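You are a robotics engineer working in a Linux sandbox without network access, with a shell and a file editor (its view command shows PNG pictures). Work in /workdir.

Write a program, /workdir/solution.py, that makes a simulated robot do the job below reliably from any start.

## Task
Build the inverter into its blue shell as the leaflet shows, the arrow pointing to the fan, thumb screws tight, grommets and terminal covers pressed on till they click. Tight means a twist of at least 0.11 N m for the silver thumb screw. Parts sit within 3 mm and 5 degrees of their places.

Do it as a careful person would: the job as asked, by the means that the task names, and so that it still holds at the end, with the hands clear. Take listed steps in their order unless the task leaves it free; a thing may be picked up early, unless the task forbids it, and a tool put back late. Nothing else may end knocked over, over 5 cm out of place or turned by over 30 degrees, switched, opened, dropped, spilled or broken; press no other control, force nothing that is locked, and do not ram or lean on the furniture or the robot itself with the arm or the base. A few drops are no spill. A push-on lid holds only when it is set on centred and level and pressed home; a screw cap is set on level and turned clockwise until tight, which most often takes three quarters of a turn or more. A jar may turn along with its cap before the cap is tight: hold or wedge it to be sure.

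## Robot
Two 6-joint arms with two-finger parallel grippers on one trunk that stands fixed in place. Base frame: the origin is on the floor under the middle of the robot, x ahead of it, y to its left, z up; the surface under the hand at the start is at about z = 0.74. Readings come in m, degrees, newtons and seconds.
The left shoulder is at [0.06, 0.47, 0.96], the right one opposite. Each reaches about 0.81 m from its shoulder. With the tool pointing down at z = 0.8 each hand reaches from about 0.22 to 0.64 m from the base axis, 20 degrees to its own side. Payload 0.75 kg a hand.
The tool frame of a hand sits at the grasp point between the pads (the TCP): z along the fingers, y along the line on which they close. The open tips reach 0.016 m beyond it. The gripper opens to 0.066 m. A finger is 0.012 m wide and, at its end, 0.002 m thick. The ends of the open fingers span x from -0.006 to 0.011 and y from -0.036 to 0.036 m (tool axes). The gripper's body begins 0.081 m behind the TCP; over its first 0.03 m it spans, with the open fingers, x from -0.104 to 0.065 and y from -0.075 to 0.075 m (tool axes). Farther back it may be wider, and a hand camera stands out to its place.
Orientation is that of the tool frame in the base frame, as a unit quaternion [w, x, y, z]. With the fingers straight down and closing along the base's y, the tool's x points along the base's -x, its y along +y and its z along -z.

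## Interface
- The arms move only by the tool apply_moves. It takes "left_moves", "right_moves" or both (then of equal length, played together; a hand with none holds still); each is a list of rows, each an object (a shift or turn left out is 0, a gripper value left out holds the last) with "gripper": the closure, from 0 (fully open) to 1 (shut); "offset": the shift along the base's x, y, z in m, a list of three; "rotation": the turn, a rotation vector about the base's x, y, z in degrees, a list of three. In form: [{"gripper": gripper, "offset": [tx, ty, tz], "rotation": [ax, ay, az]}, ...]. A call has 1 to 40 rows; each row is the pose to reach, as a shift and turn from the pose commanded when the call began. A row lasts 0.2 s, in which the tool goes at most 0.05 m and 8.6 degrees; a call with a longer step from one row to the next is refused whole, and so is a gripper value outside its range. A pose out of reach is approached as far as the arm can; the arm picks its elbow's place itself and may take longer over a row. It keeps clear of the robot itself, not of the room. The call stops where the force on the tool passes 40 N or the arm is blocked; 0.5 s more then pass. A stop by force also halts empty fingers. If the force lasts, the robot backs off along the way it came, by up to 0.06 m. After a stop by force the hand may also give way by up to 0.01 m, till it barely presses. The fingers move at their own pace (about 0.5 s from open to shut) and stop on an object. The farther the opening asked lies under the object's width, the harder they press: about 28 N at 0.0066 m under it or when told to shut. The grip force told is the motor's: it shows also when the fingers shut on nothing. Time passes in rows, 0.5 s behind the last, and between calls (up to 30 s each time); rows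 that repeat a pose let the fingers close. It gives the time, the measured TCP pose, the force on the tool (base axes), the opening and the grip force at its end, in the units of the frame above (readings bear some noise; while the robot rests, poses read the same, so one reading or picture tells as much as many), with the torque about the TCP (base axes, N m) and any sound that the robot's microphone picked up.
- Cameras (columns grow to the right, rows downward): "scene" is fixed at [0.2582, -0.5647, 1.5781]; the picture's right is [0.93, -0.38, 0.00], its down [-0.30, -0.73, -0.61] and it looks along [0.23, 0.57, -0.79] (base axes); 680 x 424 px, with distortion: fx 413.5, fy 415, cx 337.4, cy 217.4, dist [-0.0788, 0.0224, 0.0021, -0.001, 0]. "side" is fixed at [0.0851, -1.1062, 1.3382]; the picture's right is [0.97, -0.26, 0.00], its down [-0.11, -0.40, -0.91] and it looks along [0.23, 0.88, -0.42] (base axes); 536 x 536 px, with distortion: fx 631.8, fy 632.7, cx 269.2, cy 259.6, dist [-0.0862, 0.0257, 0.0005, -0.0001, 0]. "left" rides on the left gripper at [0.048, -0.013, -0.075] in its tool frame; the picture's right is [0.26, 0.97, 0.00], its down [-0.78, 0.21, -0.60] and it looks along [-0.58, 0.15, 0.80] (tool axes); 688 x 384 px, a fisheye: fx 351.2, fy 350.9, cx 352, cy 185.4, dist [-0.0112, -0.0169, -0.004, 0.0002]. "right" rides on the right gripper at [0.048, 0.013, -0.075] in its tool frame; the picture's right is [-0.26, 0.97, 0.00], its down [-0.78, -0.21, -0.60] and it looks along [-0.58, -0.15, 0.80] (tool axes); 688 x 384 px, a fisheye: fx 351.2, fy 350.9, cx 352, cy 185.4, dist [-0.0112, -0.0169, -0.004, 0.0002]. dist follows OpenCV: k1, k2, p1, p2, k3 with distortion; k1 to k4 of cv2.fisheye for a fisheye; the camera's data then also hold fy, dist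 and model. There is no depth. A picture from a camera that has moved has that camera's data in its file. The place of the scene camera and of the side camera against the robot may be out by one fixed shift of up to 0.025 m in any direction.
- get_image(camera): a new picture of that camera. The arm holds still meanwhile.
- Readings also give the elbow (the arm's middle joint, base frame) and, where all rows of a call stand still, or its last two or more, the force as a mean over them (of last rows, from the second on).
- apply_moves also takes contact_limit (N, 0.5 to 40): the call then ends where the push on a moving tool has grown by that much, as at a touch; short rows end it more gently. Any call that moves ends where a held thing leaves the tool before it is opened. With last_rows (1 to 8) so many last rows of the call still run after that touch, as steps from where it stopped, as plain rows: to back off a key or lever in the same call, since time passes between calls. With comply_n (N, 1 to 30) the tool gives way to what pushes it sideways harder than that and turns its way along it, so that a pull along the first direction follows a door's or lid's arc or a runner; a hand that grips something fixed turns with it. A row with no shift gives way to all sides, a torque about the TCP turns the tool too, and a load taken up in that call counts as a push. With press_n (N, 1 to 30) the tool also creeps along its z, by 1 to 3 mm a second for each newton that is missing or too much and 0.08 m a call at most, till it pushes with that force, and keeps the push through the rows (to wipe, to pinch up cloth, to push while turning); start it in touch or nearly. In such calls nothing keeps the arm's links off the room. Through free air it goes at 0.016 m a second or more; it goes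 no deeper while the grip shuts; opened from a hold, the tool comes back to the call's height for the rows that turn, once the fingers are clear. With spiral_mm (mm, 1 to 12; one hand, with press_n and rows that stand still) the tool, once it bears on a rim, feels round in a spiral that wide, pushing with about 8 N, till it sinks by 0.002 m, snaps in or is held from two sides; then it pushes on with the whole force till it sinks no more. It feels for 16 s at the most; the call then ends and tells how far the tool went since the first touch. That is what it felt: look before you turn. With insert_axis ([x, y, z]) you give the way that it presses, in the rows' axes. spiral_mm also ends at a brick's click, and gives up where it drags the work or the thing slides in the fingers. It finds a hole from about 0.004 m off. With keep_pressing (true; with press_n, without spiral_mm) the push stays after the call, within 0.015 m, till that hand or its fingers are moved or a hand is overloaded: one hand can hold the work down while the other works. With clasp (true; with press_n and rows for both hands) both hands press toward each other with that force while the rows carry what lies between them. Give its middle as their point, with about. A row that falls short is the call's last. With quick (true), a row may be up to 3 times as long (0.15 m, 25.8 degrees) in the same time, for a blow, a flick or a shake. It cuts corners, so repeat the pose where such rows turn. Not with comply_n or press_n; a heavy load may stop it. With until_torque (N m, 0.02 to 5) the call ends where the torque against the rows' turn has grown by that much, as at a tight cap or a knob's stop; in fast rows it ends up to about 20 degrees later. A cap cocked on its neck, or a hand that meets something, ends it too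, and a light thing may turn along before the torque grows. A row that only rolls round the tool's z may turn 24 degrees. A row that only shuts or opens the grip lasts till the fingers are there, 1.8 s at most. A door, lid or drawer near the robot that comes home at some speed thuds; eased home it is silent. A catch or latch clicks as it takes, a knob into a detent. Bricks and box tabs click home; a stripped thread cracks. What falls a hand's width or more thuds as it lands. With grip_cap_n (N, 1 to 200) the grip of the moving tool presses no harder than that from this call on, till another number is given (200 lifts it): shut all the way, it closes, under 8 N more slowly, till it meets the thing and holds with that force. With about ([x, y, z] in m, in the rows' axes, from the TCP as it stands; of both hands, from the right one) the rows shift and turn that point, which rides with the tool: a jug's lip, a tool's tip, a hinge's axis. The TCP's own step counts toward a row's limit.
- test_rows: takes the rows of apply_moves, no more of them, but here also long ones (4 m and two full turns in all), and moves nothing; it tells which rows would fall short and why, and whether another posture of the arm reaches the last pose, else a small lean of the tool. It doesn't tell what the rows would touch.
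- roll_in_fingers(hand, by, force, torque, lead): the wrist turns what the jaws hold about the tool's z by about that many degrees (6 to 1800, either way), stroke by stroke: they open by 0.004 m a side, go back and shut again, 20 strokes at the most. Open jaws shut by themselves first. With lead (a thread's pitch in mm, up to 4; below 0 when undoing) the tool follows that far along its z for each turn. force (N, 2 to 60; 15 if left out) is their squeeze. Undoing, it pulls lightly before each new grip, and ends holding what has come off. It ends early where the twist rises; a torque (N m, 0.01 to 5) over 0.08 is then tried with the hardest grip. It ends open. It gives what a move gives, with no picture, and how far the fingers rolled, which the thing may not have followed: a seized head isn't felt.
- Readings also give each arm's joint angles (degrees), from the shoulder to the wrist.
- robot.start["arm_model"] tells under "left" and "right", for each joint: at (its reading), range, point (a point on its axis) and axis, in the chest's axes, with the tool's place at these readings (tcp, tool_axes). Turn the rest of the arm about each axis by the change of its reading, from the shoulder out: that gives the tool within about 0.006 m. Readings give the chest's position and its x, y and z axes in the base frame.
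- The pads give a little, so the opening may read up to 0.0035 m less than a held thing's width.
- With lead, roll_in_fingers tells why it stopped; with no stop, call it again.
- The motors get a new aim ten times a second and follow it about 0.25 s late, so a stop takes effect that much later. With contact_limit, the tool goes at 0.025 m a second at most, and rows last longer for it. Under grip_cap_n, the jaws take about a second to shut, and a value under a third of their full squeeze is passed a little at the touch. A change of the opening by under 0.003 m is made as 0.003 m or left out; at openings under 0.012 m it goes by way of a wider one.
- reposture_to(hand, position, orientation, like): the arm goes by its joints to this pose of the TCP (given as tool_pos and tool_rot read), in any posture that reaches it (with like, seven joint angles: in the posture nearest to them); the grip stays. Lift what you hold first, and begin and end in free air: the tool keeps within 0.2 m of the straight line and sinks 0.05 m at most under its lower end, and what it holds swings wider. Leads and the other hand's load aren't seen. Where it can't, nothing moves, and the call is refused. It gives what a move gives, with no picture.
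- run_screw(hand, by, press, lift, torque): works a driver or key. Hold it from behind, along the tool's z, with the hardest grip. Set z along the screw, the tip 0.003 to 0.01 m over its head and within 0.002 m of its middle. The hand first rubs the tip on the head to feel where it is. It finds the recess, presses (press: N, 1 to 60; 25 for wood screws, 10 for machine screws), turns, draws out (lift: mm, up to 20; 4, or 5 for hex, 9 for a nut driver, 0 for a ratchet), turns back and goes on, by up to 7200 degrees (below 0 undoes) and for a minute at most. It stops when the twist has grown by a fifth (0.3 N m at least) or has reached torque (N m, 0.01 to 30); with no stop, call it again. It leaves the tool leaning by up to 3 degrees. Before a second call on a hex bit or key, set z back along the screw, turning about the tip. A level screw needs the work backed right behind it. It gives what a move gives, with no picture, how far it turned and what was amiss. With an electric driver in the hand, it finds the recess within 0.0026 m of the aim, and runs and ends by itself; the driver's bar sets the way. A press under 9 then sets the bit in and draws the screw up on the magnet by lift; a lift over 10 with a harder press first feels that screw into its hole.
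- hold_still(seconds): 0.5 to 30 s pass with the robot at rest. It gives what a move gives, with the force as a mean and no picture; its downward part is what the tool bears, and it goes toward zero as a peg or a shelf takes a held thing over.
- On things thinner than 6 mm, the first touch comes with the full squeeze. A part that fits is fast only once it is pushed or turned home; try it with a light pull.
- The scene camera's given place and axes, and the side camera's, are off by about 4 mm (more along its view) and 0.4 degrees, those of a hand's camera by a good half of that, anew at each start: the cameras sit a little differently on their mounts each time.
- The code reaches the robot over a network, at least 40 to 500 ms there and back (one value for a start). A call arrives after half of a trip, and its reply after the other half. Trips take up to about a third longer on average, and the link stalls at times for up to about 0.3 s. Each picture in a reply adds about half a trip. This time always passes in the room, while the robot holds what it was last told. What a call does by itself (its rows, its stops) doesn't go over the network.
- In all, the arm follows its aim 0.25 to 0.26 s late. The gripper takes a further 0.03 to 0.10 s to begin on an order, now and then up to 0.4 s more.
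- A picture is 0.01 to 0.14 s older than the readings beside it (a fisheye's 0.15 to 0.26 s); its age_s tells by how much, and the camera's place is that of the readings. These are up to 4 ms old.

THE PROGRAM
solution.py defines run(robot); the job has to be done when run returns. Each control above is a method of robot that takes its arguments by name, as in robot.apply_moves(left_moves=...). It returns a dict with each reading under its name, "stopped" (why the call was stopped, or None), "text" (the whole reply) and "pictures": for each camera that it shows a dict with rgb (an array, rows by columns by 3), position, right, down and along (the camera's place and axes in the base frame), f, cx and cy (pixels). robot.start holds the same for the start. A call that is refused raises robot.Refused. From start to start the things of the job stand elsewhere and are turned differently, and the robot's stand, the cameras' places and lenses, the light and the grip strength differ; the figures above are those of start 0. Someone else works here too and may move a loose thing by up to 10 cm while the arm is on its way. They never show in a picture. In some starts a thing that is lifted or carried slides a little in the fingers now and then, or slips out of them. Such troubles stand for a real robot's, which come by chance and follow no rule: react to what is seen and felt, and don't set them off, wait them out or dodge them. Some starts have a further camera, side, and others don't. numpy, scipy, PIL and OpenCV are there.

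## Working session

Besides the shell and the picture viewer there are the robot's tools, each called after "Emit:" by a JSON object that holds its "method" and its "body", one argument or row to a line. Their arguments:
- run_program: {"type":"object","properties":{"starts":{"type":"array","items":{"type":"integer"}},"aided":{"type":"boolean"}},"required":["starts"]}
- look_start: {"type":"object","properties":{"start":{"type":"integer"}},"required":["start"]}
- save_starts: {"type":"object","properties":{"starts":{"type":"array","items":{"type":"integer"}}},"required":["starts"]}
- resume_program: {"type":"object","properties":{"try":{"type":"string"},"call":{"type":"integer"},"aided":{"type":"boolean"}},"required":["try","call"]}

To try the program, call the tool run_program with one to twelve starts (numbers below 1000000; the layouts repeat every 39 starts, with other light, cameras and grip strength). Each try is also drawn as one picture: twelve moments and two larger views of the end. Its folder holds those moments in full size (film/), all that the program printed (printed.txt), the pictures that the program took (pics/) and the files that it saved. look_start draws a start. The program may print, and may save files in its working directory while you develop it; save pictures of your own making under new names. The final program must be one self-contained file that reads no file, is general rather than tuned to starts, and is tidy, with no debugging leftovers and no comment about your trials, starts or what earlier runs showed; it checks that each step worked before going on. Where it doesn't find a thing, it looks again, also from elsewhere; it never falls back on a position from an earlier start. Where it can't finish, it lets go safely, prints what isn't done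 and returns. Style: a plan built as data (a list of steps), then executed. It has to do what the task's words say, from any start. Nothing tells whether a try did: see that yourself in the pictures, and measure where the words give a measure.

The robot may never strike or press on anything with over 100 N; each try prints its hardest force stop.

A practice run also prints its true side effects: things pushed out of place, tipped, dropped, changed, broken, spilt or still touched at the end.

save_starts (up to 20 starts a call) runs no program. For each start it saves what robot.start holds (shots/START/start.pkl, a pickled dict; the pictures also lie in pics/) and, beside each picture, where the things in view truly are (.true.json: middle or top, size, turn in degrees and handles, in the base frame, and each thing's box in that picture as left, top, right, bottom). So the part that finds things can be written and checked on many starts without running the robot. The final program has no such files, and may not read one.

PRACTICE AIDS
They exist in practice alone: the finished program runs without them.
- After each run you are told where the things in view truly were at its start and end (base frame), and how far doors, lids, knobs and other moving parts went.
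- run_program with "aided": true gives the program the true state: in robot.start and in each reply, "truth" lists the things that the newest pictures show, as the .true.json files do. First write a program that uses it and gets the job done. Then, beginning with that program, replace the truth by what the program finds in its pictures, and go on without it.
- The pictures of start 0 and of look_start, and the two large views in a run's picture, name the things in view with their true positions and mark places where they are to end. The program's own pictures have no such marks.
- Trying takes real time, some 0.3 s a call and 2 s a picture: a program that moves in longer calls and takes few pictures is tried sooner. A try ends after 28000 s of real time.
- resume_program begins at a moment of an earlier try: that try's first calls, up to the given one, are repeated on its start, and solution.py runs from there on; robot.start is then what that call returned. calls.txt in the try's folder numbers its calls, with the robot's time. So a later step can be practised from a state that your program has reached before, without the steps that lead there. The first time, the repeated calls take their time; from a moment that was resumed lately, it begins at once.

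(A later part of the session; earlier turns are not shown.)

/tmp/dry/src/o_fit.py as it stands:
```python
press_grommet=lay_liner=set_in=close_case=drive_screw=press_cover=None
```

```bash
cd /workdir && cat src/j_find.py src/k_survey.py
```

```text
# ---------------------------------------------------------------- finding things in pictures

Match = namedtuple("Match", "score gain T rest level")  # level: how high over the bench the thing's support is
TELLING = ("yellow", "red", "copper", "brass")


class Chart:
    """A grid on a level of the base frame, onto which pictures are laid as if seen from above."""

    def __init__(self, centre, half, step):
        self.step = step
        x, y = (c + step * np.arange(-round(h / step), round(h / step) + 1) for c, h in zip(centre, np.ones(2) * half))
        self.points = np.stack([*np.meshgrid(x, y, indexing="ij"), np.full((len(x), len(y)), centre[2])], -1).astype(np.float32)

    def cells(self, points):
        return (points[..., :2] - self.points[0, 0, :2]) / self.step

    def lay(self, view, hidden=(), rim=3 * MM):
        """Where the grid falls in a picture, and what each cell is worth: less from afar, nothing where a `hidden` shape covers or shades it."""
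        eye = view.T[:3, 3]
        uv = view.project(self.points)
        height = eye[2] - self.points[0, 0, 2]
        covered = np.zeros(uv.shape[:2], np.uint8)
        for shape, T in hidden:
            for solid in shape.solids:
                corners = apply(T, solid.corners)
                rays = np.vstack([corners, corners * (1, 1, 0) + TABLE * Z]) - eye
                shadow = self.cells(eye - rays * height / np.minimum(rays[:, 2:], -0.03))
                cv2.fillConvexPoly(covered, cv2.convexHull(shadow[:, ::-1].round().astype(np.int32)), 1)
        covered = cv2.dilate(covered, np.ones((2 * round(rim / self.step) + 1,) * 2))
        worth = view.sample(view.clear, uv) * (1 - covered) * (height ** 2 / ((self.points - eye) ** 2).sum(axis=-1)) ** 2
        return uv, np.float32(worth)

    def relief(self, scenery):
        """How high the scenery stands over the bench at each cell, where it is broad enough to bear a part."""
        heights, broad = np.zeros(self.points.shape[:2], np.float32), np.ones((1 + 2 * round(4 * MM / self.step),) * 2)
        for corners in sorted((apply(T, solid.corners) for shape, T in scenery for solid in shape.solids), key=lambda c: c[:, 2].max()):
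            cv2.fillConvexPoly(heights, cv2.convexHull(self.cells(corners)[:, ::-1].round().astype(np.int32)), corners[:, 2].max() - TABLE)
        return cv2.morphologyEx(cv2.morphologyEx(heights, cv2.MORPH_CLOSE, broad), cv2.MORPH_OPEN, broad)

    def blur(self, image, width):
        return cv2.GaussianBlur(image, (0, 0), width / self.step)

    def share(self, views, paint, hidden=()):
        """How much of each cell has a paint, over all pictures."""
        total = weight = np.float32(0)
        for view in views:
            uv, worth = self.lay(view, hidden)
            if worth.max() > 0.05:
                total, weight = total + worth * view.sample(view.shows(paint), uv) / 255, weight + worth
        return total / (weight + 0.05) + np.zeros(self.points.shape[:2], np.float32)

    def peaks(self, image, apart, count):
        """The places of the highest values."""
        image, found = image.copy(), []
        for _ in range(count):
            i, j = np.unravel_index(image.argmax(), image.shape)
            if image[i, j] > 0.05:
                found.append(self.points[i, j].astype(float))
                cv2.circle(image, (int(j), int(i)), round(apart / self.step), 0, -1)
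        return found


def evidence(view, paint, uv):
    """For (1) or against (-1) a paint at some pixels. Bare bench speaks against it most."""
    like, bench = (view.sample(view.shows(p), uv) / np.float32(255) for p in (paint, "bench"))
    return like - (1 - like) * (0.25 + 0.75 * bench)


def match(views, shape, rests, at, hidden=(), level=0.0):
    """The resting pose near a point in which a shape best explains the best few pictures, or None."""
    step = float(np.clip(shape.radius / 18, 0.8 * MM, 5 * MM))
    margin = round((0.45 * shape.radius + 4 * MM) / step)
    chart = Chart(at, 1.25 * shape.radius + margin * step, step)
    inner = (slice(margin, -margin),) * 2
    laid = [(view, *chart.lay(view, hidden, 0)) for view in views if norm(view.T[:3, 3] - at) < 0.45]
    laid = [(view.T[:3, 3], worth, {p: worth * evidence(view, p, uv) for p in set(shape.paints) - {"", "any"}})
            for view, uv, worth in sorted(laid, key=lambda one: -one[2][inner].sum())[:3]]
    points, best = chart.points[inner], None
    for rest in rests if laid else ():
        for T in spins(np.eye(4), rest.turns):
            T = shift(at[0], at[1], TABLE + level) @ T @ rest.T
            T[:2, 3] += at[:2] - apply(T, shape.middle)[:2]
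            gain, most = 0, 0
            for eye, worth, votes in laid:
                solid = shape.cast(apply(inv(T), eye), unit(points.reshape(-1, 3) - eye) @ T[:3, :3])[1]
                paints = shape.paints[solid].reshape(points.shape[:2])
                stencils = {p: np.float32(paints == p) * (3 if p in TELLING and p != shape.paints[0] else 1) for p in votes}
                own = sum(cv2.matchTemplate(votes[p], stencils[p], cv2.TM_CCORR) for p in votes)
                gain = gain + (own + 3 * cv2.dilate(own, np.ones((2 * round(1.6 * MM / step) + 1,) * 2))) / 4
                most = most + cv2.matchTemplate(worth + np.float32(0.05), sum(stencils.values()), cv2.TM_CCORR)
            i, j = np.unravel_index(gain.argmax(), gain.shape)
            if best is None or gain[i, j] * step ** 2 > best.gain:
                best = Match(gain[i, j] / most[i, j], gain[i, j] * step ** 2, shift((i - margin) * step, (j - margin) * step) @ T, rest, level)
    return best


def without_lines(image, length):
    """An image less the straight streaks in it that are at least so many cells long."""
    streaks, half = 0, length // 2
    for angle in np.radians(np.arange(0, 180, 12)):
        end = np.round(half * np.array([np.cos(angle), np.sin(angle)])).astype(int)
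        line = cv2.line(np.zeros((2 * half + 1,) * 2, np.uint8), (half - end).tolist(), (half + end).tolist(), 1)
        streaks = np.maximum(streaks, cv2.morphologyEx(image, cv2.MORPH_OPEN, line))
    return image - streaks


def search(views, kind, centre, half, hidden=(), count=1, supports=()):
    """The best matches for a kind of thing within an area, on the bench or else on top of `supports`; the best first."""
    size, height, found = kind.shape.radius, TABLE + apply(kind.rests[0].T, kind.shape.middle)[2], []
    chart = Chart(np.r_[centre[:2], height], half, np.clip(size / 8, 1.5 * MM, 6 * MM))
    relief = chart.relief(supports)
    chart.points[..., 2] += relief
    share = chart.blur(chart.share(views, kind.shape.paints[0], hidden) * (relief > 0 if supports else 1), size / 8)
    if kind.small:
        share = without_lines(share, round(3.5 * size / chart.step))
    share = chart.blur(cv2.morphologyEx(share, cv2.MORPH_OPEN, np.ones((1 + round(7 * MM / chart.step),) * 2)), size / 3)
    spots = chart.peaks(share, 1.2 * size, count + 1 + 3 * (size < 0.04))
    matches = [match(views, kind.shape, kind.rests, spot, hidden, round(spot[2] - height, 4)) for spot in spots]
    for one in sorted(filter(None, matches), key=lambda m: -m.gain * max(m.score, 0)):
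        if all(norm((one.T - other.T)[:2, 3]) > 0.9 * size for other in found):
            found.append(one)
    return found


def largest_patch(mask):
    count, labels, stats, _ = cv2.connectedComponentsWithStats(np.uint8(mask))
    return labels == 1 + stats[1:, cv2.CC_STAT_AREA].argmax() if count > 1 else None


def find_bounds(views):
    """Where the bench ends, as a flat shape of what lies round it, and where the leaflet stands; each with its pose."""
    chart = Chart((0.52, 0, TABLE), (0.38, 0.75), 4 * MM)
    top = largest_patch(cv2.morphologyEx(np.uint8(chart.share(views, "bench") > 0.5), cv2.MORPH_OPEN, np.ones((4, 4))))
    if top is None:
        raise Trouble("the bench is not to be seen")
    x, y = (np.where(top, chart.points[..., k], np.nan) / MM for k in (0, 1))
    near = np.percentile(np.nanmin(x[:, top.any(axis=0)], axis=0), 25)
    rows = y[top.any(axis=1)][3:90]
    right, left = np.percentile(np.nanmin(rows, axis=1), 8), np.percentile(np.nanmax(rows, axis=1), 85)
    bounds = [(Shape([box(*sides, (-1, 0), "any") for sides in (
        ((0, near), (-900, 900)), ((0, 1000), (-900, right)), ((0, 1000), (left, 900)))], 20.0), shift(z=TABLE))]
    paper = (chart.share(views, "paper", bounds) > 0.4) & (chart.points[..., 0] > near * MM + 0.3)
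    paper = largest_patch(cv2.morphologyEx(np.uint8(paper), cv2.MORPH_CLOSE, np.ones((5, 5))))
    if paper is not None and paper.sum() > 100:
        corners = cv2.approxPolyDP(cv2.convexHull(chart.points[paper][:, :2].copy()), 0.012, True)[:, 0]
        sides = [(a, b) for a, b in zip(corners, np.roll(corners, -1, axis=0)) if abs(wrap(heading(b - a) + 90)) < 30]
        for a, b in sorted(sides, key=lambda side: -norm(side[1] - side[0]))[:1]:
            bounds.append((leaflet(), flat(*(a + b) / 2, heading(b - a) + 90)))
    return bounds


# ---------------------------------------------------------------- looking over the bench

TOUR = [(0.28, 0.46), (0.28, 0.26), (0.28, 0.06), (0.47, 0.06), (0.47, 0.26), (0.47, 0.46), (0.65, 0.4), (0.65, 0.22), (0.63, 0.04)]
WHOLE_BENCH = (0.48, 0.0), (0.31, 0.58)


def calibrate(cell):
    """Find how each camera sits on its hand, and park the arms."""
    for arm in cell.arms:
        seen = arm.sight_fingers(cell.robot.start["pictures"][arm.side])
        arm.swing_to(PARKED)
        if not (seen or arm.sight_fingers(arm.picture())):
            raise Trouble("the %s camera does not show its fingers" % arm.side)


def tour(cell):
    """Pictures of the whole bench, from each hand over its own half."""
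    views = []
    for arm, (x, y) in itertools.product(cell.arms, TOUR):
        with suppress(Blind):
            views.append(cell.look_at((x, -y * arm.chain.sense, TABLE), 0.25, arms=[arm]))
    return views


def revisit(cell, views, things):
    """Measure things in earlier pictures, which also tells better where those were taken from."""
    present = [arm.reply for arm in cell.arms]
    for view in views:
        view.arm.read(view.reply)
        cell.measure_in(view, things)
    for arm, reply in zip(cell.arms, present):
        arm.read(reply)
    for view in views:
        view.T = view.arm.chain.forward(view.q + view.arm.joints.offset) @ view.arm.camera.T


def supports(cell, kind):
    """The large things on which a kind of thing would show if it had fallen there."""
    paint = kind.shape.paints[0]
    return [t for t in cell.things if not (t.lost or t.kind.small or paint in t.shape.paints)
            and (paint != "silver" or t.shape.paints[0] in ("blue", "wood")) or not t.watched]


def known(cell, kind, atop=False):
    """What is not to be mistaken for a kind of thing: all that has been found, but for what it may lie on, and what is round the bench."""
    holder = STRIP if kind.small else {LINER: STAND, PAD: STAND, FAN: RACK, OUTLET: RACK}.get(kind)
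    beyond = [(shape, shift(x=-0.014) @ T) for shape, T in cell.bounds[:1] if kind not in (LOWER, UPPER)]
    return cell.scenery(supports(cell, kind) if atop else cell.all(holder))[:-1] + beyond


def oriented(views, kind, T):
    """A pose or its reverse, whichever the pictures show the thing's marks for."""
    def marks(T):
        places, half, paint = kind.marks
        return sum(Chart(p, half * MM, MM).share(views, paint).mean() for p in apply(T, np.array(places) * MM))

    return max(spins(T, 2), key=marks) if kind.marks else T


def leaning(views, shape, rests, spot, hidden, level):
    """The match for a thin thing that may lean either way. Of each rest's match and its reverse, the edges tell the true one."""
    def cover(one):
        spread = carried(pose(R=one.T[:3, :3].T), doubt([2.5, 2.5, one.rest.rise], [one.rest.lean, one.rest.lean, 6]))
        return sum(fit_shape(view, shape, one.T, spread, (20, 14, 10, 6, 4, 2, 2)).cover for view in views) + one.score / 2

    found = list(filter(None, (match(views, shape, [rest], spot, hidden, level) for rest in rests)))
    reverses = [one._replace(T=pose(one.T[:3, 3], turn(Z, 180)[:3, :3] @ one.T[:3, :3])) for one in found if one.rest.lying]
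    return max(found + reverses, key=cover, default=None)


def inspect(cell, thing, kind, spot, level):
    """Look closely whether a lost thing lies at a spot, and how; from another side too if one picture leaves doubt."""
    views, rests, strip, thin = [], kind.rests, cell.one(STRIP), thing.kind is PAD
    if thing.kind is SCREW and strip.shape.depth(apply(inv(strip.pose), [np.r_[spot[:2], TABLE + 0.007]]))[0] < 0:
        rests, level = SCREW.rests[1:], 0
    with suppress(Blind):
        while len(views) < 2:
            views.append(cell.look_at(spot, 0.14 + 0.8 * kind.shape.radius, unlike=views[0] if views else None))
            found = (leaning if thin else match)(views, kind.shape, rests, spot, known(cell, thing.kind, level > 0), level)
            if found is None or found.score < kind.sure or thin and len(views) == 1:
                continue
            thing.lie(oriented(views, kind, found.T), found.rest, 2, 10)
            if level or thing.haunts and not kind.small and thing.kind is not LOWER:
                thing.loosen(thing.leeway([0, 0, 4], [5, 5, 0]))
            cell.measure_in(views[-1], cell.riders(thing), [thing])
            doubtful = len(views) == 1 and found.score < 0.65
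            if max([fit.cover for fit in views[-1].fits.values()], default=0) > kind.least + (0.3 if doubtful else 0.1):
                return
            thing.lose()
            thing.haunts.pop()


def find(cell, views, kind, centre, half):
    """Look for the lost things of a kind in an area of some pictures, then on top of other things. Tells whether all have been found."""
    lost = [t for t in cell.all(kind) if t.lost]
    whole = replace(kind, shape=joined(cell.riders(lost[0])), rests=kind.rests[:1] if kind is SCREW else kind.rests)
    for atop in (False, True):
        below = [(t.shape, t.pose) for t in supports(cell, kind) if atop]
        for found in search(views, whole, centre, half, known(cell, kind, atop), len(lost), below) if lost else ():
            if lost and found.score > kind.sure / (1 if atop else 2):
                inspect(cell, lost[0], whole, apply(found.T, kind.shape.middle), found.level)
                lost = [t for t in lost if t.lost]
    return not lost


def seek(cell, thing):
    """Find a lost thing again: near where it last was, or else anywhere on the bench. Tells whether it was found."""
    views = []
    for spot in [np.r_[haunt[:2], TABLE] for haunt in thing.haunts[:-3:-1]]:
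        for k in range(2):
            with suppress(Blind):
                views.append(cell.look_at(spot, 0.26, unlike=views[-1] if k and views else None))
                if find(cell, views, thing.kind, spot, 0.13):
                    return True
    return find(cell, views + tour(cell), thing.kind, *WHOLE_BENCH)


def survey(cell):
    """Find all things: the large ones, by which the cameras are placed, then the small ones."""
    views = tour(cell)
    for kinds in ((LOWER, UPPER, LINER), (BOARD, FAN, OUTLET, RACK, STAND, STRIP)):
        cell.bounds = find_bounds(views)
        things = [cell.add(kind) for kind in kinds]
        for thing in filter(lambda thing: thing.lost, things * 2):
            held = {RACK: FAN, STAND: LINER}.get(thing.kind)
            area = (cell.one(held).middle, 0.08) if held else WHOLE_BENCH
            for found in search(views, thing.kind, *area, known(cell, thing.kind))[:1]:
                if found.score > thing.kind.sure:
                    thing.lie(oriented(views, thing.kind, found.T), found.rest, 10, 5)
        revisit(cell, views, things)
        for thing in things:
            if not (thing.lost or thing.kind in (RACK, STAND) or any(thing in view.fits for view in views)):
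                thing.lose()
    for kind in (PAD, RED_COVER, BLACK_COVER, GROMMET, SCREW):
        for _ in range(kind.count):
            cell.add(kind)
    for kind in dict.fromkeys(thing.kind for thing in cell.things if thing.lost and thing.kind not in (RACK, STAND)):
        with suppress(Trouble):
            find(cell, views, kind, *WHOLE_BENCH)
```

```bash
cd /workdir && cat src/o_fit.py src/p_plan.py src/q_run.py
```

```text
# ---------------------------------------------------------------- building parts in

LINER_LEAN = shift(y=-0.034) @ turn(X, 6) @ shift(y=0.034)  # leaves room for a finger between the liner and the wall
GRIP_PUSH, POKE_PUSH = 25, 60  # N, as asked for; a part slips in the fingers beyond the first
LID_HOLE = Face(2.6, 0, hole=True)
HEAD = shift(z=0.01) @ turn(X, 180)
STROKE, LAST_STROKE = 280, 100  # degrees
FIRM, TIGHT = 0.085, 0.125  # N m: what is felt at rest after the fingers have slipped round a head, and what a screw must bear
PITCH = 0.5 * MM


def set_in(berth):
    berth.insert()
    berth.let_go()


def check_fit(berth):
    """A part that does not sit right counts as loose again."""
    berth.confirm()
    if not berth.home:
        berth.thing.seat = None
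        raise Trouble("the %s does not sit right" % berth.thing.name)


def lay_liner(berth):
    berth.lean = LINER_LEAN
    berth.approach()
    berth.enter(berth.entry.heights[0])
    berth.arm.glide(berth.goal(0), pace=0.003, free=False)
    berth.rub(1, 2)
    berth.let_go(5)


def check_liner(berth):
    berth.cell.look_at(berth.thing.middle, 0.2, berth.thing)
    berth.confirm()
    berth.thing.watched = False


def lid_offsets(cell):
    """How far the upper shell's holes lie off their posts at two opposite corners, in the case's axes."""
    case, offsets = cell.one(LOWER), []
    for a in (1, -1):
        for b in (a, -a, a):
            post = shift(a * 0.101, b * 0.0375, 0.0609)
            with suppress(Blind):
                view = cell.look_at((case.pose @ post)[:3, 3], 0.14, cell.one(UPPER))
                fit = fit_shape(view, LID_HOLE, case.pose @ post, doubt([2, 2, 0.01], 0.01), (10, 6, 4, 2, 2))
                if fit.cover > 0.7:
                    offsets.append(-find_bore(view, fit.T, (case.pose @ post)[:3, 3]))
                    break
        else:
            raise Trouble("the upper shell's holes are not to be seen")
    return np.array(offsets)


def true_lid(berth):
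    """Shift the upper shell until its holes are over the posts. From here on, both shells are measured as one."""
    cell, lid, case = berth.cell, berth.thing, berth.cell.one(LOWER)
    check_fit(berth)
    for allowed in (0.7, 0.8, 1.0, 1.2, 1.6):
        offsets = lid_offsets(cell)
        off = np.r_[offsets.mean(axis=0), 0, 0, (offsets[0] - offsets[1])[1] / 0.202]
        lid.put(case, untwist(off) @ berth.place, doubt([0.3, 0.3, 0.2], [0.3, 0.1, 0.15]))
        if np.linalg.norm(offsets, axis=1).max() < allowed * MM:
            break
        arm, grasp = berth.arm, berth.leg.grasp
        close_in(cell, berth.leg._replace(pick=lid.pose))
        try:
            lid.T = untwist(off) @ berth.place
            arm.settle(case.pose @ shift(z=0.001) @ berth.place, grasped(berth.leg), (0.3, 0.3, 1.0, 1.5, 0.4, 0.2), tries=12)
            arm.relax()
        finally:
            arm.grip(grasp.opening)
            arm.draw_back(0.035)
            lid.put(case, berth.place, lid.play())
    else:
        lid.seat = None
        raise Trouble("the upper shell's holes are off the posts")
    lid.put(case, lid.T, doubt(0, 0))
    case.shape = joined([case, lid])
    for thing in cell.riders(cell.one(BOARD)) + [lid]:
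        thing.watched = False


# ---- push fits

@contextmanager
def steadied(berth, T, gap):
    """Have the other hand hold the case by its fins if a push from the tool pose T would slide it. Yields how to brace it."""
    cell, helper, case = berth.cell, berth.arm.partner, berth.cell.one(LOWER)
    if berth.axis[2] > 0.9:
        yield lambda force: None
        return
    scenery = cell.scenery() + [(shape, T) for shape, _ in hand(gap)]
    costs = reach_costs(cell, FIN_GRASPS, case.pose)[cell.arms.index(helper)] + [crowding(g, case.pose, scenery) for g in FIN_GRASPS]
    if np.isinf(costs.min()):
        raise Trouble("the %s hand cannot hold the case" % helper.side)
    grasp = FIN_GRASPS[costs.argmin()]
    close_in(cell, Leg(case, helper, grasp, case.pose, None, None))
    try:
        hold = helper.lead(helper.q, 0)
        yield lambda force: helper.play([hold + helper.yielding(0.8 * force * berth.axis - min(force, 10) * Z, PINCH)] * 2)
    finally:
        helper.relax()
        helper.grip(grasp.opening)
        helper.draw_back(0.04)


def press(berth, home, point, most, brace, highest=np.inf):
    """Push a point of the tool towards where it is in the pose `home`, harder and harder, until the part clicks.

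    Tells whether it got below the height `highest`; if a light push does not do that, no harder one is tried.
    """
    arm, axis = berth.arm, berth.axis

    def height():
        return axis @ (apply(arm.tool.pose, point) - apply(home, point))

    def push(force, rows):
        aim = arm.lead(arm.reach(pose(height() * axis) @ home), 0) + arm.yielding(-force * axis, point)
        arm.play(aim + arm.tremor(pose(point), 0.5 * MM, rows))

    arm.clicked = arm.partner.clicked = False
    with suppress(Stopped):
        for force in (8, *range(15, most + 1, 5)):
            brace(force)
            push(force, 4)
            entered = height() < highest
            if arm.clicked or arm.partner.clicked or (force > 8 and not entered) or norm(arm.force) > 35:
                break
        for share in (0.5, 0):
            push(share * force, 0)
            brace(share * force)
    berth.clicked = arm.clicked or arm.partner.clicked
    return berth.clicked or height() < highest


def push_on(berth):
    """Line a part up, and push it on as far as the grip can."""
    mouth = berth.entry.heights[0]
    berth.approach()
    with steadied(berth, berth.goal(0), berth.opening) as brace:
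        for _ in range(2):
            berth.work_in(mouth - 0.0034)
            if press(berth, berth.goal(0), berth.lead[:3, 3], GRIP_PUSH, brace, mouth - MM):
                berth.release()
                break
            berth.back_out()
        else:
            raise Trouble("the %s does not go in" % berth.thing.name)
    berth.arm.draw_back(0.035)


def poke(berth):
    """Press on a part's end with the shut fingertips."""
    cell, thing = berth.cell, berth.thing
    places, ways = thing.kind.alike(berth.place), thing.kind.pokes
    costs = reach_costs(cell, ways, berth.host.pose @ places)
    costs[:, 1 - cell.arms.index(berth.arm)] += 1 if berth.axis[2] > 0.9 else np.inf
    for k, side, way in np.argwhere(costs < costs.min() + 3):
        costs[k, side, way] += crowding(ways[way], berth.host.pose @ places[k], cell.scenery([thing]), 0.02 * berth.axis)
    k, side, way = np.unravel_index(costs.argmin(), costs.shape)
    arm, home = cell.arms[side], places[k] @ ways[way].T
    spot = inv(ways[way].T) @ shift(z=thing.kind.shape.high[2])

    def goal(short):
        return pose((berth.off[2] + short) * berth.axis) @ berth.host.pose @ home

    berth.arm, arm.busy = arm, True
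    cell.travel(arm, goal(0.012) @ shift(z=-0.02), 0)
    with steadied(berth, goal(0), 0) as brace:
        sight(cell, arm, thing)
        arm.glide(goal(0.006), pace=0.012)
        cell.observe(arm, thing)
        arm.settle(goal(0) @ spot, spot, (1, 1, 1.2, 3, 3, 9), SHORT, tries=5)
        arm.advance(spot, SHORT + MM)
        press(berth, berth.host.pose @ home, spot[:3, 3], POKE_PUSH, brace)
        arm.glide(pose(0.015 * berth.axis) @ arm.tool.pose, pace=0.006, free=False)
    thing.loosen(doubt([0, 0, 4], 0))
    arm.unload()
    arm.draw_back(0.03)
    arm.grip(30)


def press_home(berth):
    """A part is home once it has clicked, or if the hardest push has left it in its place."""
    if not berth.clicked:
        poke(berth)
    if berth.clicked:
        berth.thing.put(berth.host, berth.place, doubt(0.3, [1, 1, 0]))
    berth.confirm()
    if not (berth.clicked or berth.home):
        raise Trouble("the %s has not clicked" % berth.thing.name)


# ---- screws

def wind(arm, angle, press):
    """Turn what the fingers hold clockwise, pressing down. Returns the twists that are felt on the way; a stop counts as firm."""
    start, twists = arm.lead(arm.q, 0) + arm.yielding(-press * Z, PINCH), []
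    with suppress(Stopped):
        arm.play([start])
        for turned in (angle / 2, angle):
            arm.play([start + arm.clockwise * turned] * 5)
            twists.append(arm.moment[2])
    arm.relax()
    return (twists + [TIGHT] * 2)[:2]


def bears_twist(arm):
    """Have the wrist try what the fingers hold with the full twist. Tells whether it stood that."""
    arm.read(arm.robot.roll_in_fingers(hand=arm.side, by=120, force=30, torque=TIGHT, lead=PITCH / MM))
    arm.lose_aim()
    return "rose to the torque" in arm.reply["text"]


def take_head(berth, angle):
    """Wind the open hand back for a stroke, centre it on the screw and shut it. Returns how far it may turn."""
    arm = berth.arm
    arm.play([np.r_[arm.aim[:5], -arm.chain.sense * angle / 2]] * 2)
    berth.cell.observe(arm)
    arm.settle(twirl(berth, arm.tool.pose) @ HEAD, HEAD, (0.5, 0.5, 0.6, 1.2, 1.2, 10), tries=6)
    arm.grip(0)
    if not holds(arm, TWIRL):
        raise Trouble("the fingers did not shut on the thumb screw")
    return angle / 2 - arm.chain.sense * arm.q[5]


def twirl(berth, like):
    """The tool's pose on the head of a screw in its post, turned about the vertical like another pose."""
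    return pose(berth.thing.pose[:3, 3]) @ turn(Z, heading(like[:3, 0])) @ TWIRL.T


def stand_screw(berth):
    """Put a screw into its post, down to the thread."""
    berth.approach()
    berth.touch_down()
    berth.work_in(0.004)
    berth.let_go()


def tighten(berth):
    """Turn a screw, stroke by stroke, until it feels firm and then bears the full twist."""
    cell, screw, twists = berth.cell, berth.thing, [0] * 4
    poses = spins(pose(screw.pose[:3, 3]), 6)
    costs = reach_costs(cell, [TWIRL], poses)[..., 0]
    k, side = np.unravel_index(costs.argmin(), costs.shape)
    arm = berth.arm = cell.arms[side]
    over = arm.reach(poses[k] @ TWIRL.T @ shift(z=-0.035))
    cell.travel(arm, arm.pose_at(np.r_[over[:5], -arm.chain.sense * STROKE / 2]), TWIRL.opening)
    for short in (0.014, 0.002):
        view = cell.observe(arm, screw)
        if screw not in view.fits and berth.find_hole(view) is not None:
            screw.lose()
            raise Trouble("the thumb screw is not in its hole")
        arm.glide(twirl(berth, arm.tool.pose) @ shift(z=-short), pace=0.006)
    try:
        for _ in range(24):
            angle = take_head(berth, STROKE if np.mean(twists[-2:]) < FIRM else LAST_STROKE)
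            if np.mean(twists[-4:]) < FIRM:
                twists += wind(arm, angle, 2)
            elif bears_twist(arm):
                return
            else:
                twists += [0, 0]
            arm.grip(TWIRL.opening)
            screw.T = screw.T @ shift(z=-np.clip(berth.off[2], 0, PITCH * angle / 360))
            screw.loosen(doubt([0.25, 0.25, 0.15], 0))
    finally:
        arm.grip(TWIRL.opening)
        arm.draw_back(0.035)
    raise Trouble("the thumb screw does not get tight")


# ---------------------------------------------------------------- the job

@dataclass(eq=False)
class Step:
    """Fill each of the `seats` (poses in the lower shell's frame) with a part of a kind.

    `put` gets the held part into its seat; `secure` makes it fast and checks it.
    `host` is the part that it fits to; `slants` limits the grasp's tilt; `steadied` asks for the other hand on the case;
    `finish` is a grasp that has to be within reach in the seat afterwards.
    """
    text: str
    kind: Kind
    seats: list
    entry: Entry
    put: callable
    secure: callable
    host: Kind = LOWER
    slants: tuple = (-90, 90)
    steadied: bool = False
    finish: Grasp = None

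    @cached_property
    def fitting(self):
        """For each seat: the part's poses in it and the grasps that have room there, with the cost of their crowding."""
        ways = {id(seat): [(at, k, crowding(grasp, roomy(self.kind, at), built_before(self.kind), self.kind.rise * at[:3, 2]))
                           for at in self.kind.alike(seat)[:self.kind.sides:1 + self.kind.small] for k, grasp in enumerate(self.kind.grasps)
                           if self.slants[0] <= slant(grasp) <= self.slants[1] and (at @ grasp.T)[2, 2] < -0.35] for seat in self.seats}
        return {key: [way for way in found if np.isfinite(way[2])] for key, found in ways.items()}


BOARD_SEAT = shift(z=0.0068)
FAN_SEAT, OUTLET_SEAT = shift(-0.1124, 0, 0.003) @ turn(Z, -90), shift(0.1124, 0, 0.003) @ turn(Z, 90)
END_ENTRY = Entry((0.0266,), 0.04, np.eye(4), (0.35, 0.7, 1.2, 1.5, 0.6, 0.8))
COVER_ENTRY = Entry((0.017,), 0.025, shift(z=-0.0095), (0.4, 0.4, 1.2, 1.5, 1.5, 9))
PLAN = [
    Step("press the grommets into the flanges", GROMMET, [shift(a * 0.07, b * 0.061, 0.0128) for a, b in CORNERS],
         Entry((0.0084,), 0.03, shift(z=-0.0127), (0.5, 0.5, 1.2, 2, 2, 9)), push_on, press_home, slants=(-30, 30)),
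    Step("lay the liner in the lower shell", LINER, [shift(z=0.003)],
         Entry((0.008,), 0.06, np.eye(4), (0.6, 0.8, 1.2, 1.5, 1, 0.8)), lay_liner, check_liner),
    Step("set the circuit board on the liner", BOARD, [BOARD_SEAT],
         Entry((0.023, 0.003), 0.045, np.eye(4), (0.5, 0.7, 1.2, 1, 0.6, 0.5)), set_in, check_fit),
    Step("lay the thermal pad on the heat sink", PAD, [BOARD_SEAT @ shift(-0.022, 0.0298, 0.049)],
         Entry((0.0,), 0.03, np.eye(4), (0.7, 0.6, 1.2, 2, 1.5, 1.2)), set_in, check_fit, host=BOARD),
    Step("slide the fan end in at the arrow's head", FAN, [FAN_SEAT], END_ENTRY, set_in, check_fit),
    Step("slide the outlet end in", OUTLET, [OUTLET_SEAT], END_ENTRY, set_in, check_fit),
    Step("put the upper shell on", UPPER, [UPPER_SEAT],
         Entry((0.029, 0), 0.03, np.eye(4), (0.45, 0.35, 1.2, 1, 0.5, 0.25)), set_in, true_lid),
    Step("screw the thumb screws tight", SCREW, [UPPER_SEAT @ shift(a * 0.101, b * 0.0375, 0.0385) for a, b in CORNERS],
         screw_entry(9.9, 2.6, 8.7), stand_screw, tighten, slants=(0, 55), finish=TWIRL),
] + [
    Step("press the %s on" % kind.name, kind, [FAN_SEAT @ shift(x, -0.0185, 0.042) @ turn(X, 90)], COVER_ENTRY, push_on, press_home,
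         host=FAN, steadied=True) for kind, x in ((RED_COVER, 0.0271), (BLACK_COVER, -0.0271))
]


def put_back(cell, arm):
    """Put down the part that a hand holds at the easiest site, or else where it was taken from."""
    leg, thing = arm.leg, arm.load
    relay = Relay(cell, [thing], resting_sites(cell, [thing], anyhow=True), grasps=[leg.grasp._replace(T=inv(thing.T))])
    origin = Site(leg.pick, 0, cell.bench, RACK_ENTRY, thing.rest or thing.kind.rests[0])
    for way in itertools.chain(relay.outlets(arm), [leg._replace(site=origin, place=leg.pick)]):
        with suppress(Trouble):
            put_down(cell, anchored(way))
        if arm.load is None:
            return
    arm.drop()


def clear_away(cell):
    """Get both hands empty and out of the way, as far as that can be done."""
    for arm in cell.arms:
        with suppress(Trouble, cell.robot.Refused):
            if arm.load:
                put_back(cell, arm)
        with suppress(Trouble, cell.robot.Refused):
            arm.busy = arm.load is not None
            cell.park(arm)


def find_lost(cell, step, sought):
    """Look for all that is lost; for what the step can do without, only once."""
    for thing in cell.things:
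        needed = thing.kind in (step.kind, LOWER) or (thing.kind, step.kind) == (STRIP, SCREW)
        if thing.lost and thing.kind not in (RACK, STAND) and (needed or thing not in sought) and not seek(cell, thing):
            sought.append(thing)
            if needed:
                raise Trouble("the %s is nowhere to be seen" % thing.name)


def carry_out(cell, stances, steps):
    """Do the first of the steps. After a trouble the hands are cleared and the rest of the step is planned anew."""
    step, case, berth, troubles, sought = steps[0], cell.one(LOWER), None, 0, []
    while berth or free_seats(cell, step):
        try:
            if troubles and not case.lost:
                cell.look_at(case.middle, 0.25)
            find_lost(cell, step, sought)
            if berth is None or berth.thing.seat is None:
                stand_case(cell, stances, steps)
                berth = Berth(cell, fetch(cell, step))
                step.put(berth)
            step.secure(berth)
            berth = None
        except (Trouble, cell.robot.Refused) as trouble:
            troubles += 1
            if troubles > 5 + len(step.seats):
                raise
            print("Trying again to %s: %s." % (step.text, trouble))
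            if isinstance(trouble, NoWay):
                stances.barred.append((step, case.pose))
            elif cell.attempt:
                cell.attempt[0].spoilt.append(cell.attempt[1])
            clear_away(cell)
            cell.attempt = None
    for arm in cell.arms:
        arm.spoilt.clear()


def run(robot):
    cell, steps = Cell(robot), list(PLAN)
    try:
        calibrate(cell)
        survey(cell)
        stances = Stances(cell)
        while steps:
            carry_out(cell, stances, steps)
            print("Done:", steps.pop(0).text)
    except (Trouble, robot.Refused) as trouble:
        print("Giving up: %s." % trouble)
    clear_away(cell)
    for step in steps:
        print("Not done:", step.text)
```

```bash
cd /workdir && cat src/e_parts.py src/f_arm.py
```

```text
# ---------------------------------------------------------------- the hand (tool frame, mm)

FINGER_TRAVEL = 66.0


def finger(side, gap, drawn=True):
    corners = [(9, 0, 16), (-0.9, 0, 16), (9, 1.8, 16), (-0.9, 1.8, 16),
               (20, 4.9, -40), (-19.7, 4.9, -40), (21.6, 21, -40), (-5, 21, -40)]
    return Solid([(x, side * (gap / 2 + y), z) for x, y, z in corners], "black", crease=179, drawn=drawn)


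def knuckle(side, gap):
    y = side * (gap / 2 + np.array([6.0, 25.0]))
    root = [(x, side * (gap / 2 + b), z) for x, b, z in
            [(20, 4.9, -38), (-19.5, 4.7, -38), (21.6, 20.6, -38), (-5, 21, -38),
             (23, 6, -55), (-26, 6, -55), (23, 27, -55), (-8, 27, -55),
             (24, 7, -81), (-26, 8, -81), (24, 33, -81), (-8, 33, -81)]]
    return [Solid(root, "black", drawn=False),
            lathe((23, 0, -54), [(y[0], 8.5), (y[1], 9.8)], "black", axis=1, sides=12, drawn=False)]


@cache
def fingers(gap):
    """The two fingers at an opening in mm."""
    return Shape([finger(1, gap), finger(-1, gap)] + knuckle(1, gap) + knuckle(-1, gap), 1.0)


HAND_BODY = Shape([box((-35, 35), (-80, 80), (-115, -76), "black"), box((25, 70), (-30, 30), (-105, -65), "black"),
                   box((-110, -30), (-30, 30), (-145, -88), "black"), box((-48, 48), (-45, 45), (-245, -115), "black")], 5.0)
DECK = Shape([box((-100, 189), (-700, 700), (768, 830), "black")]
             + [lathe((60, y, 0), [(830, 110), (905, 110), (1000, 70)], "black", sides=8) for y in (470, -470)], 10.0)


# ---------------------------------------------------------------- the parts (own frames, mm)

CORNERS = list(itertools.product((1, -1), repeat=2))


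def lower_shell():
    """Origin under the middle; the arrow lies on the flange at -y and points to -x."""
    solids = [box((-118, 118), (-46, 46), (0, 2), "blue"), box((-48.1, 8.3), (-68.1, -51.8), (8.5, 8.6), "yellow")]
    for a in (1, -1):
        solids += [box((-118, 118), (a * 43, a * 46), (0, 29.6), "blue"), box((-95, 95), (a * 46, a * 72), (0, 8.5), "blue"),
                   box((-85, 85), (a * 36.2, a * 43), (0, 4.9), "blue"), box((a * 85, a * 87.7), (-43, 43), (0, 10.1), "blue")]
    for a, b in CORNERS:
        solids += [lathe((a * 101, b * 37.5, 0), [(2, 4.27), (58.8, 4.27)], "any", sides=12),
                   lathe((a * 101, b * 37.5, 0), [(58.8, 4.27), (59, 4.27)], "brass", sides=12),
                   lathe((a * 101, b * 37.5, 0), [(59, 2.0), (59.1, 2.0)], "any", sides=12),
                   lathe((a * 70, b * 61, 0), [(8.5, 4.0), (8.6, 4.0)], "any", sides=12),
                   box((a * 115.5, a * 118), (b * 39.9, b * 43), (0, 29.6), "blue"),
                   box((a * 107.7, a * 110.3), (b * 39.9, b * 43), (0, 29.6), "blue")]
    return Shape(solids, 2.0)


def upper_shell():
    solids = [box((-118, 118), (-46, 46), (28.9, 30.9), "blue")]
    solids += [box((-118, 118), (a * 43, a * 46), (0, 28.9), "blue") for a in (1, -1)]
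    solids += [box((-73, 73), (y - 0.8, y + 0.8), (30.9, 42), "blue") for y in (-20, -12, -4, 4, 12, 20)]
    solids += [lathe((a * 101, b * 37.5, 0), [(30.9, 2.6), (31, 2.6)], "any", sides=12) for a, b in CORNERS]
    return Shape(solids, 2.0)


def fan_end():
    """Origin in the middle of the plate's lower edge; +y is inward, the red terminal at +x."""
    solids = [box((-42.5, 42.5), (-1, 1), (0, 55), "black"), box((-19.4, 19.4), (1, 14.4), (5, 42.3), "black"),
              lathe((0, 0, 22), [(-2.2, 18), (-1, 18)], "any", axis=1, sides=12, drawn=False)]
    for x, paint in ((27.1, "red"), (-27.1, "black")):
        solids += [lathe((x, 0, 42), [(-1, 7.1), (-22.5, 6.8), (-24, 5.3)], paint, axis=1, sides=16, crease=60),
                   lathe((x, 0, 42), [(1, 4.3), (8.8, 4.3)], "brass", axis=1, sides=8, crease=60)]
    return Shape(solids, 1.5)


def outlet_end():
    """Origin in the middle of the plate's lower edge; +y is inward."""
    return Shape([box((-42.5, 42.5), (-1, 1), (0, 55), "black"), box((-33.1, 20.1), (-5.5, -1), (2.7, 49.1), "black"),
                  box((-30.8, -9.4), (1, 18.6), (5.3, 45.9), "black"), box((-3.7, 17.6), (1, 18.6), (5.3, 45.9), "black"),
                  box((22.6, 30), (-4.4, -1), (28.5, 45.4), "red"), box((22.1, 30.5), (1, 5.9), (28.5, 45.4), "black")], 1.5)


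def circuit_board():
    """Origin on the bench under the middle; the heat sink is at -x, +y."""
    solids = [box((-84, 84), (-41.1, 41.1), (1.5, 3.1), "green"), box((-54.9, 10.9), (18.85, 40.8), (27.3, 47.5), "white"),
              box((-54.9, 10.9), (18.85, 22), (3.1, 27.3), "white", drawn=False),
              box((-44.4, -0.7), (-10.3, 4), (47.1, 47.4), "yellow"), box((-44.1, -1), (-10.3, 4), (3.1, 47.1), "black", drawn=False),
              box((-44.4, -44.1), (-10.3, 4), (7, 47.4), "yellow"), box((-1, -0.7), (-10.3, 4), (7, 47.4), "yellow"),
              box((-35.4, -9.7), (-17.3, 12), (10, 39.4), "any", drawn=False), box((16, 74), (-41, -36), (3.1, 22), "any", drawn=False),
              lathe((74.5, -15.7, 21.9), [(-7.4, 14.2), (-3.4, 18.2), (3.4, 18.2), (7.4, 14.2)], "copper", axis=0, sides=14, crease=90),
              box((55.7, 78.9), (5, 13.8), (3.1, 23.4), "red")]
    for x, y, radius, top in ((4, -31.1, 7, 38.3), (-66.3, -17.5, 5.7, 29.5), (-66.3, -0.2, 5.7, 29.5)):
        solids += [lathe((x, y, 0), [(3.1, radius + 0.6), (top - 0.1, radius + 0.6)], "black", sides=12, drawn=False),
                   lathe((x, y, 0), [(top - 0.1, radius), (top, radius)], "white", sides=12)]
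    return Shape(solids, 2.0)


def liner():
    return Shape([box((-83.5, 83.5), (-34, 34), (0, 1), "pale")]
                 + [box((-83.5, 83.5), (a * 33.2, a * 34), (1, 4), "pale") for a in (1, -1)], 2.0)


def pad():
    return Shape([box((-30, 30), (-10, 10), (-1.5, 1.5), "pink")], 1.5)


def grommet():
    """Origin in the middle of the head, the peg along -z. So it is with the screw and the covers."""
    return Shape([lathe((0, 0, 0), [(-4.3, 7.5), (4.3, 7.5)], "black"), lathe((0, 0, 0), [(-12.7, 3.6), (-4.3, 3.6)], "black", sides=12),
                  lathe((0, 0, 0), [(4.3, 3.05), (4.5, 3.05)], "brass", sides=16)], 1.0)


def screw():
    return Shape([lathe((0, 0, 0), [(-4.5, 7.4), (4.5, 7.4)], "silver"), lathe((0, 0, 0), [(-7.5, 3.5), (-4.5, 3.5)], "silver", sides=12),
                  lathe((0, 0, 0), [(-17.5, 1.5), (-7.5, 1.5)], "silver", sides=12)], 0.7)


def cover(paint):
    return Shape([lathe((0, 0, 0), [(-9.5, 9.4), (9.5, 9.4)], paint)], 1.0)


# ---------------------------------------------------------------- what else is on the bench

def strip():
    """The wooden strip along x, with four small holes and four large ones."""
    return Shape([box((-136, 136), (-13, 13), (0, 14), "wood")]
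                 + [lathe((x, 0, 0), [(14, r), (14.1, r)], "any", sides=12) for x, r in STRIP_HOLES], 3.0)


STRIP_HOLES = [(x, 4.5 if x > 0 else 2.5) for x in range(-119, 120, 34)]


def rack():
    """The rack in which the two ends stand, along x, at y = 37.5 and -37.5."""
    return Shape([box((-48, 48), (-67, 67), (0, 3), "wood")]
                 + [box((a * 40.5, a * 46), (b * 32.5, b * 42.5), (3, 16), "wood") for a, b in CORNERS], 3.0)


def stand():
    """The stand of the liner (at y = -35) and the pad (at y = 50)."""
    return Shape([box((-50, 50), (-70, 70), (0, 3), "wood"), box((-44, 44), (-55, -15), (3, 15), "wood", drawn=False)]
                 + [box((a * 12, a * 20), (44, 56), (3, 16), "wood") for a in (1, -1)], 3.0)


def leaflet():
    """The room that the leaflet takes up. Origin in the middle of its foot; it leans back towards +x."""
    return Shape([Solid([(x, y, z) for x, z in ((-10, 0), (140, 270), (200, 0)) for y in (-232, 232)], "any")], 8.0)


# ---------------------------------------------------------------- how things may rest and be held

Rest = namedtuple("Rest", "T lying turns rise lean")  # turns: yaws worth trying; rise, lean: doubt in mm, degrees
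Grasp = namedtuple("Grasp", "T width opening cost")  # T: the tool's pose on the part; width (0: unknown), opening in mm
PINCH = np.array([4, 0, 16]) * MM  # the middle of the fingertips' ends, in the tool frame
TILTS = (0, 15, -15, 30, -30)


@dataclass(eq=False)
class Kind:
    """A sort of thing. It is put down in its first rest; a match counts from the score `sure`, a fit from the cover `least`.

    It looks the same from `sides` sides about its z, and with `faces` = 2 also upside down.
    `marks` (some places, their half width, their paint) tell one end from the other where the outline does not.
    `face` is all that can be trusted of a shiny thing seen end on, whose sides mirror what is round it.
    """
    name: str
    shape: Shape
    rests: list
    sure: float
    grasps: list = ()
    count: int = 1
    sides: int = 1
    faces: int = 1
    marks: tuple = None
    pokes: list = ()
    least: float = 0.4
    face: Face = None

    @property
    def small(self):
        return self.shape.radius < 0.02

    @property
    def rise(self):
        """How far it is lifted straight up before it may go another way."""
        return 0.014 if self.small else 0.028

    @cached_property
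    def rough_grasps(self):
        """Grasps across a round thing that lies on its side, in any direction. They are only good for putting it elsewhere."""
        grasps = []
        for angle in range(0, 360, 15):
            closing = turn(Z, angle)[:3, 0]
            centre = 0 if abs(closing[1]) < 0.75 else -self.shape.middle[2] / MM
            grasps += pinches((0, centre, 0), (closing,), 0, 5, (0, 25, -25, 42, -42, 55, -55), self.shape.radius * 1.7 / MM + abs(centre) + 2, 0, True)
        return [g._replace(T=turn(X, -90) @ g.T) for g in grasps]

    def alike(self, T, lying=False):
        """The poses in which it looks as it does in T. A round thing that lies is held by its level diameter only."""
        return np.vstack([spins(T @ turn(X, 180 * k), 2 if lying and self.small else self.sides) for k in range(self.faces)])


def resting(tip, height, turns, rise=0.3, lean=0.15):
    return Rest(shift(z=height * MM) @ turn(X, tip), tip > 30, turns, rise, lean)


def pinches(point, closings, width, depth, tilts=TILTS, spare=12, cost=0.0, shallow=False):
    """Grasps of a spot `width` mm across, at tilts about the closing line, the fingertips `depth` mm past the spot.

    With `shallow`, no corner of a tilted fingertip goes deeper than that.
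    """
    grasps = []
    for y, tilt in itertools.product(closings, tilts):
        past = (depth - 5 * abs(np.sin(np.radians(tilt)))) / np.cos(np.radians(tilt)) if shallow else depth
        T = pose(np.array(point) * MM, np.c_[np.cross(y, -Z), y, -Z]) @ turn(Y, tilt) @ pose(past * MM * Z - PINCH)
        grasps.append(Grasp(T, width, min(width + spare, FINGER_TRAVEL), cost))
    return grasps


def pokes(top, tilts):
    """Poses in which the shut fingertips bear on the middle of a round part's end, `top` mm up its z."""
    ways = [turn(X, 180) @ turn(axis, tilt) for tilt in tilts for axis in (X, Y) if (axis is Y or 0 < tilt <= 60)]
    return [Grasp(shift(z=top * MM) @ R @ pose(np.sign(R[2, :3].round(3)) * (5, 1.8, 0) * MM - PINCH), 0, 0, 0) for R in ways]


def plate_pinches(y, width, height):
    return pinches((0, y, height), (Y, -Y), width, 0, (0, 10, -10, 20, -20, 30, -30, 40, -40), 14)


def wall_pinches(x, y, cost):
    return pinches((x, y, 29.6), (Y, -Y), 3, 17, cost=cost)


TWIRL = Grasp(turn(X, 180) @ shift(z=-0.0108), 14.8, 28, 0)  # a thumb screw from above, on the axis of the wrist
LOWER = Kind("lower shell", lower_shell(), [resting(0, 0, 44)], 0.35,
             wall_pinches(0, 44.5, 0) + wall_pinches(0, -44.5, 0) + wall_pinches(-27, -44.5, 0.3) + wall_pinches(36, 44.5, 0.5),
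             marks=([(-20, -60, 8.6)], 14, "yellow"))
UPPER = Kind("upper shell", upper_shell(), [resting(0, 0, 44)], 0.35, pinches((0, 0, 42), (Y,), 41.6, 8, spare=14), sides=2)
BOARD = Kind("circuit board", circuit_board(), [resting(0, 0, 36)], 0.1, pinches((-22.5, -3.2, 47.4), (X, -X), 43.7, 17), least=0.25)
LINER = Kind("liner", liner(), [resting(0, 0, 36, 6, 0.5), resting(0, 16, 36, 6, 0.5)], 0.4,
             [g for x in (0, -30, 30) for tilt in (0, 15, -15)
              for g in pinches((x, 33.6, 4), (Y, -Y), 0.8, 3.5, (tilt,), 11, abs(x) / 60 + abs(tilt) / 10, True)], sides=2)
PAD = Kind("thermal pad", pad(),
           [resting(0, 1.5, 24, 3, 6), resting(0, 17.5, 24, 2, 3), resting(45, 11, 24, 3, 12), resting(80, 13, 24, 3, 12)], 0.25,
           pinches((0, 0, 1.5), (Y,), 20, 3.4, shallow=True)
           + pinches((0, 0, 0), (X,), 60, 1.2, TILTS + (45, -45), cost=1.0, shallow=True), sides=2, faces=2)
FAN = Kind("fan end", fan_end(), [resting(0, 3, 24, 1, 2)], 0.35, plate_pinches(6.1, 16.6, 30), least=0.3)
OUTLET = Kind("outlet end", outlet_end(), [resting(0, 3, 24, 1, 2)], 0.3, plate_pinches(6.55, 24.1, 32), least=0.3)
GROMMET = Kind("grommet", grommet(), [resting(0, 12.7, 1, 2.5, 1), resting(80, 7.5, 16, 1.5, 15)], 0.3,
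               pinches((0, 0, 0), (X,), 15, 3, TILTS + (45, -45, 60, -60, 80, -80, 110, -110), 10), count=4, sides=24,
               pokes=pokes(4.3, (0, 20, -20, 35, -35)))
SCREW = Kind("thumb screw", screw(), [resting(90, 7.4, 24, 0.3, 1), resting(0, 21, 1, 0.7, 4), resting(90, 21.4, 24, 0.5, 5)], 0.42,
             pinches((0, 0, 0), (X,), 14.8, 3, (20, 35, -35, 45, -45, 55, -55, 70, -70, 90, -90, 110, -110, 125, -125, 140, -140), 10)
             + pinches((0, 0, 0), (X,), 14.8, 3, (0,), 10, cost=0.8),
             count=4, sides=24, least=0.3, face=Face(7.15, 4.5))
RED_COVER, BLACK_COVER = (Kind(paint + " cover", cover(paint), [resting(0, 9.5, 1), resting(90, 9.4, 12)], 0.4,
                               pinches((0, 0, 1), (X,), 18.8, 3, (0, 20, -20, 35, -35, 45, -45, 55, -55, 80, -80)), sides=24,
                               pokes=pokes(9.5, (20, -20, 40, -40, 60, -60)), face=Face(9.3, 9.5))
                          for paint in ("red", "black"))
STRIP = Kind("strip", strip(), [resting(0, 0, 72)], 0.3, marks=([(x, 0, 14) for x, _ in STRIP_HOLES[:4]], 5, "wood"))
RACK = Kind("rack", rack(), [resting(0, 0, 36)], 0.1)
STAND = Kind("stand", stand(), [resting(0, 0, 36)], 0.1)


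# ---------------------------------------------------------------- the arms

UPPER_ARM, FOREARM, WRIST = np.hypot(0.3, 0.06), 0.3, 0.2
CROOK = np.degrees(np.arctan2(0.06, 0.3))
JOINT_RANGE = np.array([[-60, -90, 14, -150, 8, -163], [120, 68.5, 165, 150, 118, 163]])
POINTING_DOWN = turn(Y, 180)


class Chain:
    """The geometry of one arm. Joints are in degrees: waist, shoulder, elbow, forearm roll, pitch, roll."""

    def __init__(self, side):
        self.sense = 1 if side == "right" else -1
        self.shoulder = np.array([0.06, -0.47 * self.sense, 0.96])

    def links(self, q):
        """The frames just after each joint, and last the tool's."""
        frames = [pose(self.shoulder) @ turn(Z, self.sense * q[0])]
        for length, axis, angle in ((0, Y, q[1] + CROOK), (UPPER_ARM, Y, q[2] - CROOK), (FOREARM, Z, self.sense * q[3]),
                                    (0, Y, q[4]), (0, Z, self.sense * q[5]), (WRIST, Z, 0)):
            frames.append(frames[-1] @ shift(z=length) @ turn(axis, angle))
        return frames

    def forward(self, q):
        return self.links(q)[-1]

    def jacobian(self, q):
        """The tool's shift (m) and turn (radians) in base axes for each degree of each joint."""
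        *frames, tool = self.links(q)
        axes = np.array([T[:3, 1] if k in (1, 2, 4) else self.sense * T[:3, 2] for k, T in enumerate(frames)])
        arms = tool[:3, 3] - np.array([T[:3, 3] for T in frames])
        return np.radians(np.c_[np.cross(axes, arms), axes].T)

    def inverse(self, T):
        """The joints for a pose, or for each of many; NaN where it is out of reach."""
        x, y, z = np.moveaxis(T[..., :3, 3] - WRIST * T[..., :3, 2] - self.shoulder, -1, 0)
        span = np.sqrt(x * x + y * y + z * z)
        span = np.where((span > 0.1) & (span < UPPER_ARM + FOREARM), span, np.nan)
        waist = np.arctan2(y, x)
        lean = np.arctan2(np.hypot(x, y), z) - np.arccos((UPPER_ARM ** 2 + span ** 2 - FOREARM ** 2) / (2 * UPPER_ARM * span))
        bend = np.pi - np.arccos((UPPER_ARM ** 2 + FOREARM ** 2 - span ** 2) / (2 * UPPER_ARM * FOREARM))
        rx, ry, rz = np.moveaxis(T[..., :3, :3], (-2, -1), (0, 1))
        rx, ry = np.cos(waist) * rx + np.sin(waist) * ry, np.cos(waist) * ry - np.sin(waist) * rx
        rx, rz = np.cos(lean + bend) * rx - np.sin(lean + bend) * rz, np.cos(lean + bend) * rz + np.sin(lean + bend) * rx
        q = np.degrees(np.stack([self.sense * waist, lean, bend, self.sense * np.arctan2(ry[2], rx[2]),
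                                 np.arccos(np.clip(rz[2], -1, 1)), self.sense * np.arctan2(rz[1], -rz[0])], -1))
        q += (0, -CROOK, CROOK, 0, 0, 0)
        return np.where(((q >= JOINT_RANGE[0]) & (q <= JOINT_RANGE[1])).all(axis=-1, keepdims=True), q, np.nan)


def lag(chain, q):
    """By how many degrees weight leaves each joint off its aim, and by how many friction holds it back."""
    _, shoulder, elbow, wrist, _, _, tool = (np.hypot(*(T[:2, 3] - chain.shoulder[:2])) for T in chain.links(q))
    upper, fore, hand = elbow - shoulder, wrist - elbow, tool - wrist
    return (np.array([0, 0.27 + 3.15 * upper + 2.25 * fore + 0.6 * hand, 1.3 * fore - 0.1, 0, 0, 0]),
            np.array([0.19, 0.6 + 1.7 * upper + 0.95 * fore + 0.6 * hand, 0.38 + 0.35 * fore, 0.29, 0.32, 0.27]))
```

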